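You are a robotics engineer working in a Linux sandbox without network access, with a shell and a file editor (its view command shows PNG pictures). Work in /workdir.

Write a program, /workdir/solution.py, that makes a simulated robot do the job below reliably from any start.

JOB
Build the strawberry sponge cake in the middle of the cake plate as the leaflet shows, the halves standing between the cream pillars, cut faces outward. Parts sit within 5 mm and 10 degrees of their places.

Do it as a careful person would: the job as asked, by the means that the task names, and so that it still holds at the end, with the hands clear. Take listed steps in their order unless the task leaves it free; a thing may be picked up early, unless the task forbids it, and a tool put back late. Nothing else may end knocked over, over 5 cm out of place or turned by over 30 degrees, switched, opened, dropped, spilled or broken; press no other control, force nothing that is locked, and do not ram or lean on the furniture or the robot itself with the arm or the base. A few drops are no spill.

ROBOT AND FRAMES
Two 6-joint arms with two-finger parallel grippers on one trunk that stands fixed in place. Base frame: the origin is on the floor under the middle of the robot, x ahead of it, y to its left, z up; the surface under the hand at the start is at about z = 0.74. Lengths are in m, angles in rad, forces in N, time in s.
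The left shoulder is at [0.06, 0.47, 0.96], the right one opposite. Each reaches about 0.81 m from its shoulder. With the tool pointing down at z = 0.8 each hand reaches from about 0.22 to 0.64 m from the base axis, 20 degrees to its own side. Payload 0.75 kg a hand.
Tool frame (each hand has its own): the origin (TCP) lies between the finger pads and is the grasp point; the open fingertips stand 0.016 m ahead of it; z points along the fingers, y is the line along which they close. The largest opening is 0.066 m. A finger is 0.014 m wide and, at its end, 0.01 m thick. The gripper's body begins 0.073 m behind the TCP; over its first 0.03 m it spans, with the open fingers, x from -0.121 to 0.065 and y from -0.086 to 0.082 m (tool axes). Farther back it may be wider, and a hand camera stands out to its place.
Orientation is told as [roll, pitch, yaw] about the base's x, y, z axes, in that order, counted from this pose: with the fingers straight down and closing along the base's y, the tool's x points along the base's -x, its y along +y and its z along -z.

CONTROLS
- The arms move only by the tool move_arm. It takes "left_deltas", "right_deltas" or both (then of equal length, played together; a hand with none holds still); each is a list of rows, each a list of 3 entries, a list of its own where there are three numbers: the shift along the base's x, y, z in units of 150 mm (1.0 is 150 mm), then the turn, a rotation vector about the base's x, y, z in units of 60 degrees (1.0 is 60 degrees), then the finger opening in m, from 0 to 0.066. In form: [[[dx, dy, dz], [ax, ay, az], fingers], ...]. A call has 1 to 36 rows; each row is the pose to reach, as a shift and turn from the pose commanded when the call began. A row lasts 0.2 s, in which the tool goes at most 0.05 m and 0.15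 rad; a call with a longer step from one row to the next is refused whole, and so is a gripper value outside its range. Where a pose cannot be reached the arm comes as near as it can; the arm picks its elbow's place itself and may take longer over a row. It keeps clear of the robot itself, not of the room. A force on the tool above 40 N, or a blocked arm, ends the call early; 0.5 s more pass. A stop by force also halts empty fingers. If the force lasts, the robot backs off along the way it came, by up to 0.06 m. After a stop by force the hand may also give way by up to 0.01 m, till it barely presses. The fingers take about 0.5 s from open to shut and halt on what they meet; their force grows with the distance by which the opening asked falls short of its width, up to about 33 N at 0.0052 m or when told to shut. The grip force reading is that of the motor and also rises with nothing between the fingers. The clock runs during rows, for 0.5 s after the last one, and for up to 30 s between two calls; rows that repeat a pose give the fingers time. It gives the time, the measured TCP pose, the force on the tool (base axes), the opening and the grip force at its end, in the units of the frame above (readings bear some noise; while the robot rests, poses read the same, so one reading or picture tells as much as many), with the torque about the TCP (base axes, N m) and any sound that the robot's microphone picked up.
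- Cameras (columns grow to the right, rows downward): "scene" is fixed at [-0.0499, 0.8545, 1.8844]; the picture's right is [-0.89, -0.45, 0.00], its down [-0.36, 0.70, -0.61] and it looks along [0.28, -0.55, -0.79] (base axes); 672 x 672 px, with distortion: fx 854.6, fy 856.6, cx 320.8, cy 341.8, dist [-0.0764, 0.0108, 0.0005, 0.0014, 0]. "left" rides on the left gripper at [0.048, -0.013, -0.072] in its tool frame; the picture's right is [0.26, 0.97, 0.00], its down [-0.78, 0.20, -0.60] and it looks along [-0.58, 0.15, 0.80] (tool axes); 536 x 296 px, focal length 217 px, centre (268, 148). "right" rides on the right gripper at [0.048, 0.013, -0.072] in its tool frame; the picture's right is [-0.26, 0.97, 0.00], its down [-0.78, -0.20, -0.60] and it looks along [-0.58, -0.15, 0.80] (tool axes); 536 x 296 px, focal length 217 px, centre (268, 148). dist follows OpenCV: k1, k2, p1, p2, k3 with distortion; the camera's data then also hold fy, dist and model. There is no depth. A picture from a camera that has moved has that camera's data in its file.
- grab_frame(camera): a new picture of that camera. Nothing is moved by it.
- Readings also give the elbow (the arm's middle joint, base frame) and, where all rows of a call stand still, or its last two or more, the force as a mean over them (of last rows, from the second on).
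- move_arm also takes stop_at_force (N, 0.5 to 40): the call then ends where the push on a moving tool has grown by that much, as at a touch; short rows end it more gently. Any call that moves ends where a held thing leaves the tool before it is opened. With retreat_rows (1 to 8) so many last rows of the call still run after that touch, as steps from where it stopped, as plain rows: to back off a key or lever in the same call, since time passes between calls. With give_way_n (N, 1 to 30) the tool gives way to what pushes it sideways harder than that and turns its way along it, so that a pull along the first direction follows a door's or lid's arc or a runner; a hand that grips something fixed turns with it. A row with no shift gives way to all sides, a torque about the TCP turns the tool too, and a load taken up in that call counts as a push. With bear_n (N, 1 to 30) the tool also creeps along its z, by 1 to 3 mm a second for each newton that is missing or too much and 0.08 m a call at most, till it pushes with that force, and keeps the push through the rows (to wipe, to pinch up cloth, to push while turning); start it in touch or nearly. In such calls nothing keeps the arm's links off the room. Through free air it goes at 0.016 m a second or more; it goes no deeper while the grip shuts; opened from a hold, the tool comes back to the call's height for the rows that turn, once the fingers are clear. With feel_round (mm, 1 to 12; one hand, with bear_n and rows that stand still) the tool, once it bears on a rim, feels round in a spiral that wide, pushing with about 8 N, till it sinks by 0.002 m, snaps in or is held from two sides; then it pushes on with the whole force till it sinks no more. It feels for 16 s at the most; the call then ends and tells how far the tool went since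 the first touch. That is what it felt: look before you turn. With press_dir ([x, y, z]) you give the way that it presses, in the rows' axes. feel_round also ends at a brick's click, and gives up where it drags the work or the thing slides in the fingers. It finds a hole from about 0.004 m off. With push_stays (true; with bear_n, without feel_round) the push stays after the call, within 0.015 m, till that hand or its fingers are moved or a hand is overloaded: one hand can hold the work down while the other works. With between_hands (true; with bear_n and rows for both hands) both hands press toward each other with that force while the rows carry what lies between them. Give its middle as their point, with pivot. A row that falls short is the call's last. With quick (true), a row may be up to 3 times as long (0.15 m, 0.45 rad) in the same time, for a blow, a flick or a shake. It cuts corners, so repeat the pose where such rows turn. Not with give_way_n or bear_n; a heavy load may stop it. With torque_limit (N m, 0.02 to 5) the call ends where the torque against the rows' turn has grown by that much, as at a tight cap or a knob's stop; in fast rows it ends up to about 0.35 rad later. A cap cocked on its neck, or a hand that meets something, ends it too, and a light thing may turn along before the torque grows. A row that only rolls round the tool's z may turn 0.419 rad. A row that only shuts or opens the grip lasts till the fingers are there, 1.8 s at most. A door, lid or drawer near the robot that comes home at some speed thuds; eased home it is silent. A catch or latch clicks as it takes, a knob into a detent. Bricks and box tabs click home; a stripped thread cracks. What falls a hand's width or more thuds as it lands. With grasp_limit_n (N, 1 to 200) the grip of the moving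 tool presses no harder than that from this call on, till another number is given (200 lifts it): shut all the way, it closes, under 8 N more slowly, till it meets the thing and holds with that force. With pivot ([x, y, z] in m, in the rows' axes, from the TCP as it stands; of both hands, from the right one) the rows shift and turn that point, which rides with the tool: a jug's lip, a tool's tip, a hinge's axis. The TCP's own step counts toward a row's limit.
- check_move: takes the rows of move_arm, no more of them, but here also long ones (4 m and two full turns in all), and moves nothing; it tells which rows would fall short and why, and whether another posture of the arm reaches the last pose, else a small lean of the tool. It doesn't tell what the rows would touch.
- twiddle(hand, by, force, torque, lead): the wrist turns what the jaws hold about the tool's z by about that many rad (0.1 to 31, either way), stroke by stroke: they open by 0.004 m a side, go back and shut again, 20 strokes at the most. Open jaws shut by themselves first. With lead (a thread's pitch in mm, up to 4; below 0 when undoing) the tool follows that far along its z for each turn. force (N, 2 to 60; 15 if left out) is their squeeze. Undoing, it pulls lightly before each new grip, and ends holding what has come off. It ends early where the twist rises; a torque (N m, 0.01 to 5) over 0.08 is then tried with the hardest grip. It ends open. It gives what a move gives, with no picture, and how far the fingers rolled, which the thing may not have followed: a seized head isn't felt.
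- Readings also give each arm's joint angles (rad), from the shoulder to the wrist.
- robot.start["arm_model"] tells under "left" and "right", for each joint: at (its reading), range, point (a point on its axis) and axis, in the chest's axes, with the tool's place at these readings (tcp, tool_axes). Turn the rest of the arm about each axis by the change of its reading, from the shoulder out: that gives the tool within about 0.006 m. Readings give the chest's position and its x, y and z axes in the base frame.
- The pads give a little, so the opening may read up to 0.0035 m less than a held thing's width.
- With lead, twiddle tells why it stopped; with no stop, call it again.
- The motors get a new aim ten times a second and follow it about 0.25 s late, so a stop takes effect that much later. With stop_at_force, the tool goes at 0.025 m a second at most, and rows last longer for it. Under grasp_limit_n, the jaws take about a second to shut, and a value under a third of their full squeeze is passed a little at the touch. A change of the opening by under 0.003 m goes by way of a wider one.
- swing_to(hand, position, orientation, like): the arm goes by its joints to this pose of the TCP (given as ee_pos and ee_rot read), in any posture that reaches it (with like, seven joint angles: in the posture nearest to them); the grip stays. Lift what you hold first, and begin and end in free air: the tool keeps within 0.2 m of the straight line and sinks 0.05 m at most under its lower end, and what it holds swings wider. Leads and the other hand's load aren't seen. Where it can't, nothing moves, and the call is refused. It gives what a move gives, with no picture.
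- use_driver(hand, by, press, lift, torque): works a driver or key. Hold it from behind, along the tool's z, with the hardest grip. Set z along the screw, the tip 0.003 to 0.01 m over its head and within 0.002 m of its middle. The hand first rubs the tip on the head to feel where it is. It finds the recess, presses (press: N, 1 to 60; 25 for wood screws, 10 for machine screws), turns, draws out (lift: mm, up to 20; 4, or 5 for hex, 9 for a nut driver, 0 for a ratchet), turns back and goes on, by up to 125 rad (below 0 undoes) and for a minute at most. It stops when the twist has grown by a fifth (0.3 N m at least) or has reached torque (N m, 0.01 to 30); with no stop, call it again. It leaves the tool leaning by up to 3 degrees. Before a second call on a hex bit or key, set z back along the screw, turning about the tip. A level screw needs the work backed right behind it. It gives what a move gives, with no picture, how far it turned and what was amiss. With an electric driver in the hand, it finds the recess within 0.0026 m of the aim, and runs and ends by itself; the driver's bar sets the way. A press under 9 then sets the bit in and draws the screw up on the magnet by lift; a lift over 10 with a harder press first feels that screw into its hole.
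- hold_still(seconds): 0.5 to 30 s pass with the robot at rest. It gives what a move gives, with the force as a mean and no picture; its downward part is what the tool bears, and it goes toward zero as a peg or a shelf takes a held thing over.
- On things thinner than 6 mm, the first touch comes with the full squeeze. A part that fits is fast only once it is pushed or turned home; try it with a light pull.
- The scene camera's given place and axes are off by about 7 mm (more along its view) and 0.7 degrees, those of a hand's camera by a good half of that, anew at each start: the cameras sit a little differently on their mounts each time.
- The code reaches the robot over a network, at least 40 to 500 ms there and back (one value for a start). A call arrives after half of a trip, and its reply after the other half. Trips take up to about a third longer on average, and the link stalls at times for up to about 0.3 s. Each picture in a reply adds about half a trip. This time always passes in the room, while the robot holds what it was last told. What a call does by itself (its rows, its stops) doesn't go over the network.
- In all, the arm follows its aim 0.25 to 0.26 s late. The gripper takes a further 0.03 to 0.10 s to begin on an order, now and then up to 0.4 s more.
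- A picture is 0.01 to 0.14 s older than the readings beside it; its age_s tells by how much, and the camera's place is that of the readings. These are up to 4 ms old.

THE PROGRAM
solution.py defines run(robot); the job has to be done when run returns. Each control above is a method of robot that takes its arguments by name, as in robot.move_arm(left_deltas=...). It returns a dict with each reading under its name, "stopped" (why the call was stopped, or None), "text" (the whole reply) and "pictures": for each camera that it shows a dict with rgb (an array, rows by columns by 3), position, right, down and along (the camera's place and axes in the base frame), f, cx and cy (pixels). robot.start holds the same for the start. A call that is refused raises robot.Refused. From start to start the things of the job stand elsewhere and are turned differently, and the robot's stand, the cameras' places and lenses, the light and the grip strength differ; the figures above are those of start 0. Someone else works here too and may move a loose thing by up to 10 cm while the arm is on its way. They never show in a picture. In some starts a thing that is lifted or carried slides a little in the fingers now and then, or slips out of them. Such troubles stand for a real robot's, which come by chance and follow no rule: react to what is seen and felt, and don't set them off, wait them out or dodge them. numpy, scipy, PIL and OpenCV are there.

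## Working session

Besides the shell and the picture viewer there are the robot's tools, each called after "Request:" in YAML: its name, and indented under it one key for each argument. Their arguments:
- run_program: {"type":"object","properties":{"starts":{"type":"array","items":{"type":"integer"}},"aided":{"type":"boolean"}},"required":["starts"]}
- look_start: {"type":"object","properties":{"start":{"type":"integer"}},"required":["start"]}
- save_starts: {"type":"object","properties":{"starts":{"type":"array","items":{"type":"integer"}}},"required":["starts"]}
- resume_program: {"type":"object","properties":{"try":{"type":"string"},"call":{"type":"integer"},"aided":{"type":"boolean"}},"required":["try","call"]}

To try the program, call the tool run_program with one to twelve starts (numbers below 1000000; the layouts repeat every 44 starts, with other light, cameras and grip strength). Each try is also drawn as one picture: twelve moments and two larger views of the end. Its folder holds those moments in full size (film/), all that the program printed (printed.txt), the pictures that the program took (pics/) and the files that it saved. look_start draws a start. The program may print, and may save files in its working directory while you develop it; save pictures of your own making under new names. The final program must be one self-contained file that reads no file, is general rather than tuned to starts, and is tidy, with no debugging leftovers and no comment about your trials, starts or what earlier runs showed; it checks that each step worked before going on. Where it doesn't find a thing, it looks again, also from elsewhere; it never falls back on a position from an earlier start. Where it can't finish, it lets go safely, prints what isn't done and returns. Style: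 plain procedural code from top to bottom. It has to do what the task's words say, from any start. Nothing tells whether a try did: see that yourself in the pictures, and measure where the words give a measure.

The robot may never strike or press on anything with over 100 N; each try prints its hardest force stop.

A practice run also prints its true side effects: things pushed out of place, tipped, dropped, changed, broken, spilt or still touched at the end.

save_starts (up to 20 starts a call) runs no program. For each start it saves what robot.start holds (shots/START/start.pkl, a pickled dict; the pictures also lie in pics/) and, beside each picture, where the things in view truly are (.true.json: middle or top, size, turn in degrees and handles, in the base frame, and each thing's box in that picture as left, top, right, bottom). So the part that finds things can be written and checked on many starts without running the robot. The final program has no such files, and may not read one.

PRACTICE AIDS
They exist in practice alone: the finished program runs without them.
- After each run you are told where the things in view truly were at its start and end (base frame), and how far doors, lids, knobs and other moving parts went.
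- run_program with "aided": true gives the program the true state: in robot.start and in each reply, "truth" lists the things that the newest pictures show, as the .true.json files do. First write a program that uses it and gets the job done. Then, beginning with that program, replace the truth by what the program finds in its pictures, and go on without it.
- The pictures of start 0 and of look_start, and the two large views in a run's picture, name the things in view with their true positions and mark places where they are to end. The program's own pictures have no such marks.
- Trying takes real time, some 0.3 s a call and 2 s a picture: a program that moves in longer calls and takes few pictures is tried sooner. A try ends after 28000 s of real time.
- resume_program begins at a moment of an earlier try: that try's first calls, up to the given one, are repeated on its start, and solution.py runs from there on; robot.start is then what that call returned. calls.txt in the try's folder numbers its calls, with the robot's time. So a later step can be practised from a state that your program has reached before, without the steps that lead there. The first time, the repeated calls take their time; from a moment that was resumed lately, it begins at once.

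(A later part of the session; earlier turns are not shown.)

View /workdir/view/a.png

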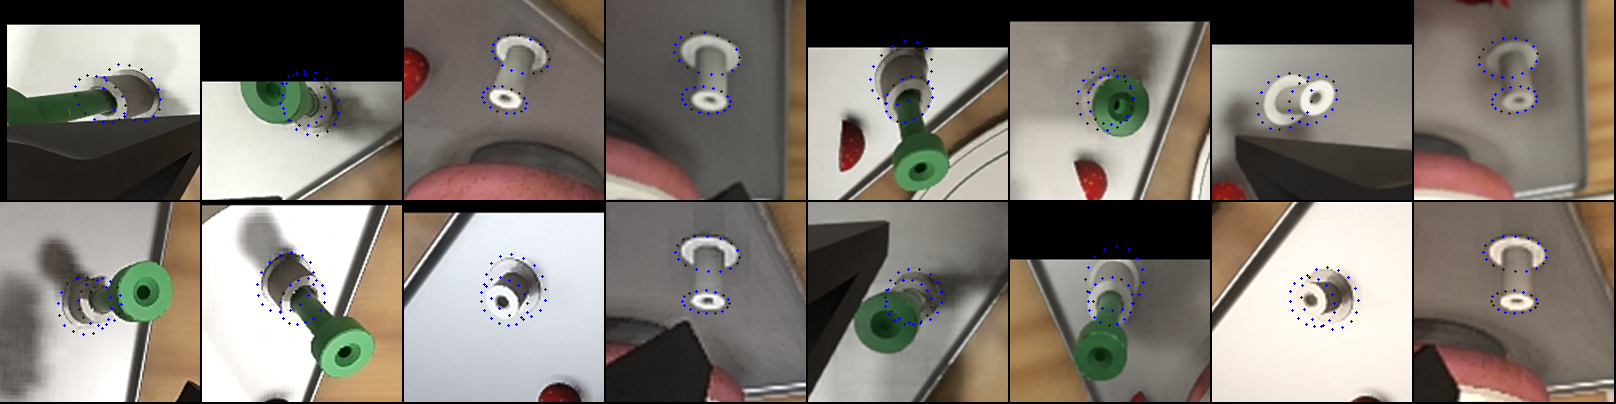

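```bash
cd /workdir && wc -l src/*.py dev/*.py && cat src/10_head.py src/15_kinds.py src/20_room.py
```

```text
  155 src/10_head.py
   53 src/15_kinds.py
   69 src/20_room.py
  118 src/30_motion.py
  174 src/40_camera.py
  119 src/50_parts.py
   63 src/55_look.py
   14 src/90_run.py
   14 dev/arm0.py
   33 dev/base0.py
   58 dev/bundle.py
   13 dev/c1.py
   82 dev/c2.py
   26 dev/c3.py
   27 dev/collect.py
   13 dev/e1.py
   58 dev/e2.py
   27 dev/geo.py
   29 dev/hook.py
   14 dev/kin.py
    7 dev/l1.py
   13 dev/l2.py
   19 dev/lay.py
   88 dev/m1.py
   29 dev/mock.py
    8 dev/mont.py
   48 dev/off.py
    7 dev/overview.py
    3 dev/p1.py
   18 dev/p2.py
   27 dev/p3.py
   14 dev/p4.py
   10 dev/p5.py
   17 dev/plot.py
   26 dev/rect.py
 1493 total
"""Builds the strawberry sponge cake of the leaflet with two arms and their hand cameras."""
from types import SimpleNamespace as Record

import cv2
import numpy as np
from scipy.ndimage import gaussian_filter1d, map_coordinates
from scipy.optimize import least_squares
from scipy.spatial.transform import Rotation

UP = np.array([0.0, 0.0, 1.0])
SIXTH = np.pi / 3

# The robot. Joints: waist, shoulder, elbow, forearm roll, wrist pitch, wrist roll.
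HANDS = ("left", "right")
SIDE = {"left": 1, "right": -1}
SHOULDER = {hand: np.array([0.06, 0.47 * SIDE[hand], 0.96]) for hand in HANDS}
UPPER_ARM, FOREARM, WRIST, KINK = np.hypot(0.3, 0.06), 0.3, 0.1997, np.arctan2(0.06, 0.3)
REACH = 0.592
JOINT_LOW = np.array([-2.6, -1.2, 0.5, -2.6, 0.25, -2.95])
JOINT_HIGH = np.array([2.6, 1.2, 2.7, 2.6, 2.12, 2.95])
FINGERS_DOWN = np.diag([-1.0, 1.0, -1.0])
WIDEST = 0.066
PINCH = 0.008
FRICTION_LAG = np.array([2.5, 12, 6, 3.5, 3.5, 2]) * 1e-3

# The errors of an arm, which are found from pictures: of its joints, its camera's mount and its stand.
JOINTS, MOUNT_SHIFT, MOUNT_TURN, STAND_SHIFT, STAND_TURN = slice(0, 6), slice(6, 9), slice(9, 12), slice(12, 15), slice(15, 18)
LIKELY_ERRORS = np.array([20, 10, 10, 50, 25, 40, 4, 3, 4, 5, 5, 5, 4, 4, 2, 6, 6, 0.1]) * 1e-3
NO_ERRORS = np.zeros(18)

# The work place.
TABLE, TRAY_FLOOR, TRAY_RIM, PEDESTAL, PLATE_TOP = 0.74, 0.744, 0.752, 0.774, 0.75
TRAY_HALF = np.array([0.17, 0.14])
LEAFLET_LEAN = 0.44

# Where the left hand goes for an overview, the right one opposite: x, y, heading and tilt in degrees.
OVERVIEW = [(0.52, 0.32, 60, 20), (0.33, 0.36, 40, 10), (0.46, 0.08, 20, 20), (0.25, 0.0, -20, 0),
            (0.25, 0.24, -20, 0), (0.39, 0.56, -80, 0), (0.52, 0.48, -80, 0), (0.46, 0.16, -100, 10)]

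world = Record()
dice = np.random.default_rng(0)


class Unfinished(Exception):
    """A step of the job cannot be done."""


# ---------------------------------------------------------------- kinematics

def turn(axis, angle):
    """Rotation matrices about axis 0, 1 or 2."""
    angle = np.asarray(angle, float)
    i, j = (axis + 1) % 3, (axis + 2) % 3
    R = np.zeros(angle.shape + (3, 3))
    R[..., axis, axis] = 1
    R[..., i, i] = R[..., j, j] = np.cos(angle)
    R[..., j, i] = np.sin(angle)
    R[..., i, j] = -np.sin(angle)
    return R


def rotation(vector):
    vector = np.asarray(vector, float)
    return Rotation.from_rotvec(vector.reshape(-1, 3)).as_matrix().reshape(vector.shape + (3,))


def turn_between(A, B):
    """The rotation vector that takes the axes A to B."""
    return Rotation.from_matrix(B @ np.swapaxes(A, -1, -2)).as_rotvec()


def place(p, R, points):
    """Points given in the frames (p, R), in the base frame."""
    return p[..., None, :] + points @ np.swapaxes(R, -1, -2)


def attitude(heading, tilt, roll=0.0):
    """Tool axes: the fingers lean by tilt from straight down toward the heading."""
    return turn(2, heading) @ turn(1, -np.asarray(tilt)) @ turn(0, roll) @ FINGERS_DOWN


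def wrap(angle, period=2 * np.pi):
    return (angle + period / 2) % period - period / 2


def length(v):
    return np.linalg.norm(v, axis=-1)


def unit(v):
    return v / np.maximum(length(v), 1e-12)[..., None]


def outward(angle):
    angle = np.asarray(angle, float)
    return np.stack([np.cos(angle), np.sin(angle), 0 * angle], -1)


def bearing(v):
    return np.arctan2(v[..., 1], v[..., 0])


def forward(hand, q, errors=None):
    """TCP and tool axes when the joints read q."""
    errors = world.arm[hand].errors if errors is None else errors
    q = q + errors[JOINTS]
    waist = rotation(errors[STAND_TURN]) @ turn(2, q[..., 0])
    upper = waist @ turn(1, q[..., 1] + KINK)
    fore = waist @ turn(1, q[..., 1] + q[..., 2])
    R = fore @ turn(2, q[..., 3]) @ turn(1, q[..., 4]) @ turn(2, q[..., 5])
    return SHOULDER[hand] + errors[STAND_SHIFT] + UPPER_ARM * upper[..., 2] + FOREARM * fore[..., 2] + WRIST * R[..., 2], R


def inverse(hand, p, R, errors=None, stretch=REACH + 0.004):
    """The joints' readings for a tool pose, elbow up; beyond reach the arm points there, stretched."""
    errors = world.arm[hand].errors if errors is None else errors
    stand = rotation(errors[STAND_TURN])
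    wrist = (p - WRIST * R[..., 2] - SHOULDER[hand] - errors[STAND_SHIFT]) @ stand
    span = np.clip(length(wrist), 0.1, stretch)
    bend = np.arccos((span ** 2 - UPPER_ARM ** 2 - FOREARM ** 2) / (2 * UPPER_ARM * FOREARM))
    waist, elbow = bearing(wrist), bend + KINK
    shoulder = (np.arctan2(length(wrist[..., :2]), wrist[..., 2]) - KINK
                - np.arctan2(FOREARM * np.sin(bend), UPPER_ARM + FOREARM * np.cos(bend)))
    M = np.swapaxes(stand @ turn(2, waist) @ turn(1, shoulder + elbow), -1, -2) @ R
    return np.stack([waist, shoulder, elbow, np.arctan2(M[..., 1, 2], M[..., 0, 2]), np.arccos(np.clip(M[..., 2, 2], -1, 1)),
                     np.arctan2(M[..., 2, 1], -M[..., 2, 0])], -1) - errors[JOINTS]


def extension(hand, p, R):
    """How far the wrist is from the shoulder."""
    return length(p - WRIST * R[..., 2] - SHOULDER[hand] - world.arm[hand].errors[STAND_SHIFT])


def reachable(hand, p, R):
    q = inverse(hand, p, R)
    return (extension(hand, p, R) < REACH) & (q > JOINT_LOW).all(-1) & (q < JOINT_HIGH).all(-1)


def read_pose(hand):
    R = Rotation.from_euler("xyz", world.reply[hand + "_ee_rot"]).as_matrix() @ FINGERS_DOWN
    return np.array(world.reply[hand + "_ee_pos"]), R


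def readings(hand, p, R):
    """The joints' readings behind a pose that the robot reports."""
    return inverse(hand, p, R, NO_ERRORS, UPPER_ARM + FOREARM - 1e-6)


def joints(hand):
    return readings(hand, *read_pose(hand))


def tool(hand):
    """Where the tool truly is."""
    return forward(hand, joints(hand))


# ---------------------------------------------------------------- the parts

def lathe(profile, angles=np.arange(16) * np.pi / 8):
    """Points on a body of revolution; the profile lists radius and height."""
    return np.vstack([radius * outward(angles) + height * UP for radius, height in profile])


def six(radius, *rest):
    return [(*(radius * outward(k * SIXTH))[:2], *rest) for k in range(6)]


BERRY_PROFILE = [(0.0094, 0.0), (0.012, 0.002), (0.0134, 0.005), (0.014, 0.01), (0.0126, 0.016), (0.0103, 0.022),
                 (0.0071, 0.027), (0.0039, 0.0305), (0.002, 0.032)]
PILLAR = lathe([(0.0115, 0.03), (0.0115, 0.058), (0.007, 0.064)])
BAND = [(0, 0, 0.001, 0.0791, "red", "foot"), (0, 0, 0.0215, 0.0791, "red", "top")]

# Each part has its origin at its foot and z along its axis; the cut face of a half looks along x.
# posts: x, y, top and radius of cylinders that cover it.  circles: x, y, z, radius and look of its markings.
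KINDS = {
    "plate": Record(posts=np.array([(0, 0, 0.01, 0.11)]),
                    circles=[(0, 0, 0.01, 0.0869, "dark", "line"), (0, 0, 0.01, 0.1037, "dark", "line")]),
    "pillared sponge": Record(posts=np.array([(0, 0, 0.03, 0.08), (0, 0, 0.064, 0.0255)] + six(0.064, 0.064, 0.0115)),
                              circles=BAND),
    "nested sponge": Record(posts=np.array([(0, 0, 0.03, 0.08), (0, 0, 0.046, 0.02)] + six(0.056, 0.035, 0.0205)),
                            circles=BAND + six(0.056, 0.0323, 0.0178, "red", "rope")),
    "half": Record(posts=np.array([(-0.007, 0, 0.032, 0.008), (-0.005, 0.008, 0.022, 0.007),
                                   (-0.005, -0.008, 0.022, 0.007)]),
                   bodies=[("red", lathe(BERRY_PROFILE, np.linspace(0.5, 1.5, 9) * np.pi) * (1.1, 1, 1))]),
    "berry": Record(posts=np.array([(0, 0, 0.02, 0.014), (0, 0, 0.032, 0.009)]),
                    bodies=[("red", lathe(BERRY_PROFILE))]),
    "pick": Record(posts=np.array([(0, 0, z, 0.006) for z in (0.005, 0.02, 0.035, 0.05)] + [(0, 0, 0.082, 0.0105)]),
                   bodies=[("green", lathe([(0.0105, 0.069), (0.0105, 0.082)])),
                           ("green", lathe([(0.004, 0.0), (0.00525, 0.008), (0.00525, 0.069)]))]),
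    "rose": Record(posts=np.array([(0, 0, z, 0.003) for z in (0.002, 0.01, 0.018, 0.026)] + [(0, 0, 0.046, 0.021)]),
                   bodies=[("red", lathe([(0.017, 0.0362), (0.0212, 0.0415), (0.0238, 0.0506), (0.011, 0.058)])),
                           ("green", lathe([(0.0005, 0.001), (0.002, 0.004), (0.002, 0.03)]))]),
}


def new_thing(kind, p, R=np.eye(3)):
    return Record(kind=kind, p=np.array(p, float), R=R)


def known(kind):
    return [thing for thing in world.things if thing.kind == kind]


def middle(kind):
    """The middle of a small part's main body, in its own frame."""
    hull = KINDS[kind].bodies[0][1]
    return (hull.min(0) + hull.max(0)) / 2


# ---------------------------------------------------------------- room to move

def finger(opening, sign):
    """Points on one finger, in the tool frame."""
    z = np.array([0.0165, 0.013, 0.009, 0.004, -0.002, -0.008, -0.015, -0.022, -0.03, -0.04, -0.05, -0.062, -0.073])
    knots = [-0.073, -0.048, -0.03, 0.0, 0.0185]
    half_width = np.interp(z, knots, [0.028, 0.028, 0.02, 0.01, 0.0045])
    inner = np.interp(z, knots, [0.006, 0.006, 0.004, 0.0015, 0.0])
    outer = np.interp(z, knots, [0.026, 0.026, 0.021, 0.01, 0.002])
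    return np.vstack([np.stack([a * half_width, sign * (opening / 2 + y), z], -1)
                      for a in (-1, 0, 1) for y in (inner, outer)])


def block(x, y, z):
    return np.stack(np.meshgrid(np.linspace(*x), np.linspace(*y), np.linspace(*z)), -1).reshape(-1, 3)


def gripper(hand, opening):
    """Points on the fingers, their rail, the camera and the motor, in the tool frame."""
    camera_y = -0.013 * SIDE[hand]
    return np.vstack([finger(opening, 1), finger(opening, -1),
                      block((-0.04, 0.025, 3), (-0.086, 0.086, 7), (-0.105, -0.07, 2)),
                      block((0.042, 0.065, 2), (camera_y - 0.012, camera_y + 0.012, 2), (-0.097, -0.073, 2)),
                      block((-0.127, -0.07, 3), (-0.03, 0.03, 3), (-0.147, -0.093, 2)),
                      block((-0.04, 0.04, 2), (-0.03, 0.03, 2), (-0.22, -0.16, 2))])


def posts_of(thing):
    """Upright cylinders that cover a thing: x, y, radius and top."""
    shape = KINDS[thing.kind].posts
    tops = place(thing.p, thing.R, shape[:, :3])
    return np.c_[tops[:, :2], shape[:, 3], tops[:, 2] + length(thing.R[:2, 2]) * shape[:, 3]]


def posts(without=None):
    return np.vstack([np.zeros((0, 4))] + [posts_of(thing) for thing in world.things if thing is not without])


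def over_rim(tray, points):
    """How far the points are outside the middle line of a tray's rim."""
    local = np.abs((points - tray.p) @ tray.R)[..., :2]
    return (local - TRAY_HALF + 0.002).max(-1)


def clearance(clouds, obstacles):
    """The room left round each cloud of points; a height counts 2.5 times as much as a distance."""
    clouds = clouds.astype(np.float32)
    x, y, z = np.moveaxis(clouds, -1, 0)
    room = np.minimum(2.5 * (z - TABLE), (world.back - x) * np.cos(LEAFLET_LEAN) + (z - TABLE) * np.sin(LEAFLET_LEAN))
    for tray in world.trays:
        outside = over_rim(tray, clouds)
        room = np.minimum(room, np.maximum(np.abs(outside) - 0.002, 2.5 * (z - TRAY_RIM)))
        room = np.minimum(room, np.maximum(outside, 2.5 * (z - TRAY_FLOOR)))
    room = room.min(-1)
    middle = clouds.mean(-2)
    extent, lowest = length(clouds[..., :2] - middle[..., None, :2]).max(-1), z.min(-1)
    for px, py, radius, top in obstacles.astype(np.float32):
        near = np.maximum(length(middle[..., :2] - (px, py)) - extent - radius, 2.5 * (lowest - top)) < room
        gap = np.maximum(np.hypot(x[near] - px, y[near] - py) - radius, 2.5 * (z[near] - top))
        room[near] = np.minimum(room[near], gap.min(-1))
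    return room


def hand_room(hand, p, R):
    """The clearance of the hand, and of what it holds, at these poses."""
    arm = world.arm[hand]
    return clearance(place(p, R, np.vstack([gripper(hand, arm.opening), arm.load])), posts())
```

```bash
cd /workdir && cat src/30_motion.py src/40_camera.py
```

```text
# ---------------------------------------------------------------- motion

def sag(q):
    """By how much the soft joints must be led to bear the arm's weight."""
    upper, fore = np.sin(q[1] + KINK), np.sin(q[1] + q[2])
    return 1e-3 * np.array([0, -11 * (upper + fore), -8 * fore, 8 * fore * np.sin(q[3]) * np.sin(q[4]), 0, 0])


def command_for(hand, q):
    """The pose to command for the joints to read q, ahead of sag and friction."""
    arm = world.arm[hand]
    p, R = forward(hand, q + sag(q) + FRICTION_LAG * arm.moving, NO_ERRORS)
    return p + arm.shift, rotation(arm.twist) @ R


def forget_command(hand):
    arm = world.arm[hand]
    arm.command, arm.moving, arm.shift, arm.twist = read_pose(hand), np.zeros(6), np.zeros(3), np.zeros(3)


def send(hand, poses, **options):
    """Plays the commanded poses as rows; tells whether they all ran."""
    arm = world.arm[hand]
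    for first in range(0, len(poses), 20):
        part, (p0, R0) = poses[first:first + 20], arm.command
        rows = [[((p - p0) / 0.15).tolist(), (turn_between(R0, R) / SIXTH).tolist(), arm.opening] for p, R in part]
        world.reply = world.robot.move_arm(**{hand + "_deltas": rows}, **options)
        arm.command = part[-1]
        if world.reply["stopped"]:
            forget_command(hand)
            return False
    return True


def drive(hand, path):
    """Follows a path of joint angles, one to a row."""
    arm = world.arm[hand]
    poses, before, run = [arm.command], joints(hand), np.zeros(6)
    for q in path:
        run = np.where(run * (q - before) > 0, run, 0) + q - before
        arm.moving, before = np.where(np.abs(run) > 0.002, np.sign(run), arm.moving), q
        (p0, R0), (p, R) = poses[-1], command_for(hand, q)
        twist = turn_between(R0, R)
        count = int(max(length(p - p0) / 0.049, length(twist) / 0.147)) + 1
        poses += [(p0 + (p - p0) * k, rotation(twist * k) @ R0) for k in np.arange(1, count + 1) / count]
    return send(hand, poses[1:] + poses[-1:])


def paced(hand, path, step):
    """Spaces a dense joint path into rows of at most step, starting and ending gently."""
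    p, R = forward(hand, path)
    cost = np.maximum(length(np.diff(p, axis=0)) / step, length(turn_between(R[:-1], R[1:])) / 0.135)
    done = np.r_[0, np.cumsum(cost + 1e-9)]
    speed = np.ones(int(done[-1] + 2.2))
    speed[0], speed[-1] = 0.5, 0.3
    marks = np.cumsum(speed) / speed.sum() * done[-1]
    return np.stack([np.interp(marks, done, angles) for angles in path.T], -1)


def straight(hand, start, end):
    share = np.linspace(0, 1, 12)[:, None]
    return inverse(hand, start[0] + share * (end[0] - start[0]),
                   rotation(share * turn_between(start[1], end[1])) @ start[1])


def trim(hand, p, R, gain):
    """Learns from where the free hand has come to rest; returns by how much it missed p."""
    arm, (p_now, R_now) = world.arm[hand], tool(hand)
    arm.shift = np.clip(arm.shift + gain * (p - p_now), -0.02, 0.02)
    arm.twist = np.clip(arm.twist + gain * turn_between(R_now, R), -0.06, 0.06)
    return p - p_now


def glide(hand, p, R, step=0.012, gain=0.0):
    """A straight move; returns by how much the hand missed p."""
    path = straight(hand, tool(hand), (p, R))
    ran = drive(hand, paced(hand, path, step))
    return trim(hand, *forward(hand, path[-1]), gain * ran)


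def travel(hand, p, R):
    """Goes to a pose through the air, over whatever is in the way."""
    for _ in range(3):
        p0, R0 = tool(hand)
        ends = hand_room(hand, np.array([p0, p]), np.array([R0, R]))
        for height in np.arange(min(p0[2], p[2]), 1.12, 0.02):
            up, down = (np.r_[a[:2], max(a[2], height)] for a in (p0, p))
            across = np.linspace(inverse(hand, up, R0), inverse(hand, down, R), 40)
            share = np.linspace(0, 1, 40)
            margin = np.minimum(0.05, 0.2 * np.minimum(share, 1 - share) * length(p - p0) + 0.025)
            if (hand_room(hand, *forward(hand, across)) > np.minimum(margin, max(0.02, ends.min() - 0.005))).all():
                break
        legs = [straight(hand, (p0, R0), (up, R0))] if up[2] > p0[2] + 0.001 else []
        legs += [across] + ([straight(hand, (down, R), (p, R))] if down[2] > p[2] + 0.001 else [])
        if drive(hand, np.vstack([paced(hand, leg, 0.036) for leg in legs])):
            trim(hand, *forward(hand, legs[-1][-1]), 0.5)
            return
        p0, R0 = tool(hand)
        glide(hand, p0 + 0.04 * UP, R0)
    raise Unfinished("the %s arm is blocked" % hand)


def use(hand):
    """Parks every arm but this one on its own side."""
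    for other in HANDS:
        if other != hand and not world.arm[other].parked:
            travel(other, np.array([0.26, 0.5 * SIDE[other], 1.03]), attitude(0.0, 0.0))
        world.arm[other].parked = other != hand


def fingers(hand, opening, **options):
    """Opens or shuts the fingers; returns how far apart they end."""
    arm = world.arm[hand]
    arm.opening = float(opening)
    send(hand, [arm.command] * 2, **options)
    return world.reply[hand + "_gripper_width"]


# ---------------------------------------------------------------- cameras

def picture_axes(picture):
    return np.array([picture["right"], picture["down"], picture["along"]]).T


def camera_pose(hand, q, errors):
    """Where the camera truly is when the joints read q."""
    shift, axes = world.arm[hand].mount
    p, R = forward(hand, q, errors)
    return p + R @ (shift + errors[MOUNT_SHIFT]), R @ rotation(errors[MOUNT_TURN]) @ axes


def project(view, points):
    local = (points - view.p) @ view.R
    return local[..., :2] / np.maximum(local[..., 2:], 0.004) * view.f + view.centre


def snap(hand):
    """A picture of a hand's camera, as colour maps that are blank where the fingers are."""
    arm, picture = world.arm[hand], world.robot.grab_frame(camera=hand)["pictures"][hand]
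    R = picture_axes(picture) @ arm.mount[1].T
    view = Record(hand=hand, f=picture["f"], centre=np.array([picture["cx"], picture["cy"]]),
                  q=readings(hand, picture["position"] - R @ arm.mount[0], R))
    view.p, view.R = camera_pose(hand, view.q, arm.errors)
    light = np.log(picture["rgb"].astype(np.float32) + 12)
    blind = np.zeros(light.shape[:2], np.uint8)
    for sign in (1, -1):
        points = place(*forward(hand, view.q), finger(world.reply[hand + "_gripper_width"], sign))
        cv2.fillConvexPoly(blind, cv2.convexHull(project(view, points).astype(np.int32)), 1)
    light[cv2.dilate(blind, np.ones((13, 13), np.uint8)) > 0] = np.nan
    r, g, b = np.moveaxis(light, -1, 0)
    view.maps = {"red": r - g + 0.6 * (b - g), "green": g - r + 0.6 * (g - b), "dark": -r, "wood": g - b}
    return view


def sample(view, colour, pixels):
    return map_coordinates(view.maps[colour], [pixels[..., 1], pixels[..., 0]], order=1, cval=np.nan)


def colour_at(view, colour, points):
    return sample(view, colour, project(view, points))


def average(values, axis=0, doubt=0.0):
    """The mean of the values that were seen, drawn toward zero where few were."""
    values = np.asarray(values)
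    return np.nansum(values, axis) / (np.isfinite(values).sum(axis) + doubt + 1e-9)


def in_sight(eye, points, obstacles):
    ray = (eye - points)[..., None, :]
    offset, rise = obstacles[:, :2] - points[..., None, :2], obstacles[:, 3] - points[..., None, 2]
    share = np.clip((offset * ray[..., :2]).sum(-1) / (length(ray[..., :2]) ** 2 + 1e-9), 0, rise / ray[..., 2])
    return ~((length(offset - share[..., None] * ray[..., :2]) < obstacles[:, 2] - 0.002) & (rise > 0.003)).any(-1)


def ground_grid(centre, reach, step):
    x, y = (np.arange(c - r, c + r + step / 2, step) for c, r in zip(centre[:2], np.broadcast_to(reach, 2)))
    return np.stack(np.broadcast_arrays(x[:, None], y, centre[2]), -1)


def best_of(candidates, scores):
    index = np.unravel_index(np.argmax(scores), scores.shape)
    return candidates[index], scores[index]


# ---------------------------------------------------------------- plate and sponges

def plate_votes(view, grid, step):
    """How well a thin green ring of the plate's size shows round each point of the grid."""
    top = np.nan_to_num(colour_at(view, "green", grid), nan=0.0).astype(np.float32)
    ridge = np.clip(top - cv2.medianBlur(top, 5), 0, 0.1) * (top > -0.15)
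    offsets = length(ground_grid(np.zeros(3), 0.1, step)) - KINDS["plate"].circles[0][3]
    ring, halo = np.exp(-(offsets / 0.004) ** 2), np.exp(-(offsets / 0.01) ** 2)
    return cv2.filter2D(ridge, -1, ring / ring.sum() - halo / halo.sum(), borderType=cv2.BORDER_CONSTANT)


def find_plate(views, near, reach):
    grid = ground_grid(np.r_[near[:2], PLATE_TOP], reach + 0.1, 0.002)
    votes = np.mean([plate_votes(view, grid, 0.002) for view in views], 0)
    p, score = best_of(grid[50:-50, 50:-50], votes[50:-50, 50:-50])
    return new_thing("plate", np.r_[p[:2], TABLE]), score


def band_votes(view, feet):
    """How well the pink band of a sponge shows for each of these feet."""
    around = feet[..., None, :] + 0.079 * outward(bearing(view.p - feet)[..., None] + np.linspace(-1, 1, 9))
    below, low, high, above = (colour_at(view, "red", around + z * UP) for z in (-0.005, 0.006, 0.016, 0.027))
    return np.moveaxis(np.clip(np.minimum(low - below, high - above), -0.05, 0.15), -1, 0)


def find_sponge(kind, views, near, reach):
    grid = ground_grid(near, reach, 0.004)
    p, score = best_of(grid, average(np.vstack([band_votes(view, grid) for view in views]), doubt=5))
    return new_thing(kind, p), score


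def trace(view, thing, reach):
    """Finds the thing's circles in a picture, at most reach pixels from where they are expected."""
    rays, circles, scales = [], [], []
    steps = np.arange(-reach - 6, reach + 6.1, 0.25)
    for x, y, z, radius, colour, look in KINDS[thing.kind].circles:
        ring = outward(np.linspace(0, 2 * np.pi, int(800 * radius), endpoint=False))
        points, out = place(thing.p, thing.R, radius * ring + (x, y, z)), ring @ thing.R.T
        pixels = project(view, points)
        across = unit(project(view, points + 1e-4 * np.cross(thing.R[:, 2], out)) - pixels)[:, ::-1] * (1, -1)
        across *= np.sign((across * (project(view, points + 1e-4 * UP) - pixels)).sum(-1))[:, None]
        profile = sample(view, colour, pixels[:, None] + across[:, None] * steps[:, None])
        soft = gaussian_filter1d(profile, 3, axis=1, truncate=2)
        if look == "line":
            response = soft - np.maximum(np.roll(soft, 12, 1), np.roll(soft, -12, 1))
        elif look == "rope":
            response = gaussian_filter1d(profile, 8, axis=1, truncate=2) - gaussian_filter1d(profile, 24, axis=1, truncate=1)
        else:
            response = (np.roll(soft, 3, 1) - np.roll(soft, -3, 1)) * (1 if look == "top" else -1)
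        response = response[:, 24:-24]
        best = response.argmax(1)
        good = (response.max(1) > 0.04) & (best > 0) & (best < response.shape[1] - 1)
        good &= in_sight(view.p, points, posts(without=thing)) & (length(points - view.p) < 0.5)
        if look in ("top", "foot"):
            good &= (unit(view.p - points) * out).sum(-1) > 0.35
        found = pixels + across * steps[24:-24][best, None]
        rays.append(np.c_[(found - view.centre) / view.f, np.ones(len(found))][good])
        circles.append(np.tile((x, y, z, radius), (good.sum(), 1)))
        scales.append(1e4 * np.abs((across * (project(view, points + 1e-4 * out) - pixels)).sum(-1))[good])
    return Record(view=view, thing=thing, rays=np.vstack(rays), circles=np.vstack(circles), scales=np.hstack(scales))


def misfit(sighting, camera, pose):
    """By how many pixels the traced points miss their circles."""
    eye, rays = (camera[0] - pose[0]) @ pose[1], sighting.rays @ camera[1].T @ pose[1]
    points = eye + rays * ((sighting.circles[:, 2] - eye[2]) / rays[:, 2])[:, None]
    return (length(points[:, :2] - sighting.circles[:, :2]) - sighting.circles[:, 3]) * sighting.scales


def adjust(sightings, tolerance, hands=()):
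    """Fits the things, and the errors of these hands, to the sightings; returns how many points fit in each."""
    things = list({id(s.thing): s.thing for s in sightings}.values())
    views = list({id(s.view): s.view for s in sightings}.values())

    def unpack(x):
        moves, errors = x[:3 * len(things)].reshape(-1, 3), dict(zip(hands, x[3 * len(things):].reshape(-1, len(NO_ERRORS))))
        poses = {id(t): (t.p + (a, b, 0), turn(2, c) @ t.R) for t, (a, b, c) in zip(things, moves)}
        cameras = {id(v): camera_pose(v.hand, v.q, errors[v.hand]) if v.hand in hands else (v.p, v.R) for v in views}
        return poses, cameras, errors

    def misfits(x):
        poses, cameras, _ = unpack(x)
        return [misfit(s, cameras[id(s.view)], poses[id(s.thing)]) for s in sightings]

    likely = np.hstack([np.full(3 * len(things), 0.3)] + [LIKELY_ERRORS] * len(hands))
    x = np.hstack([np.zeros(3 * len(things))] + [world.arm[hand].errors for hand in hands])
    for _ in range(4):
        miss = np.hstack(misfits(x))
        slopes = np.stack([(np.hstack(misfits(x + 1e-6 * e)) - miss) / 1e-6 for e in np.eye(len(x))], -1)
        step = np.zeros(len(x))
        for _ in range(8):
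            weighted = slopes.T / (1 + ((miss + slopes @ step) / tolerance) ** 2) / 9
            step = -np.linalg.solve(weighted @ slopes + np.diag(likely ** -2), weighted @ miss + x / likely ** 2)
        x += step
        if np.abs(step).max() < 0.003:
            break
    counts = np.array([(np.abs(miss) < 1.5).sum() for miss in misfits(x)])
    poses, cameras, errors = unpack(x)
    for thing in things:
        thing.p, thing.R = poses[id(thing)]
    for view in views:
        view.p, view.R = cameras[id(view)]
    for hand in hands:
        world.arm[hand].errors = errors[hand]
    return counts
```

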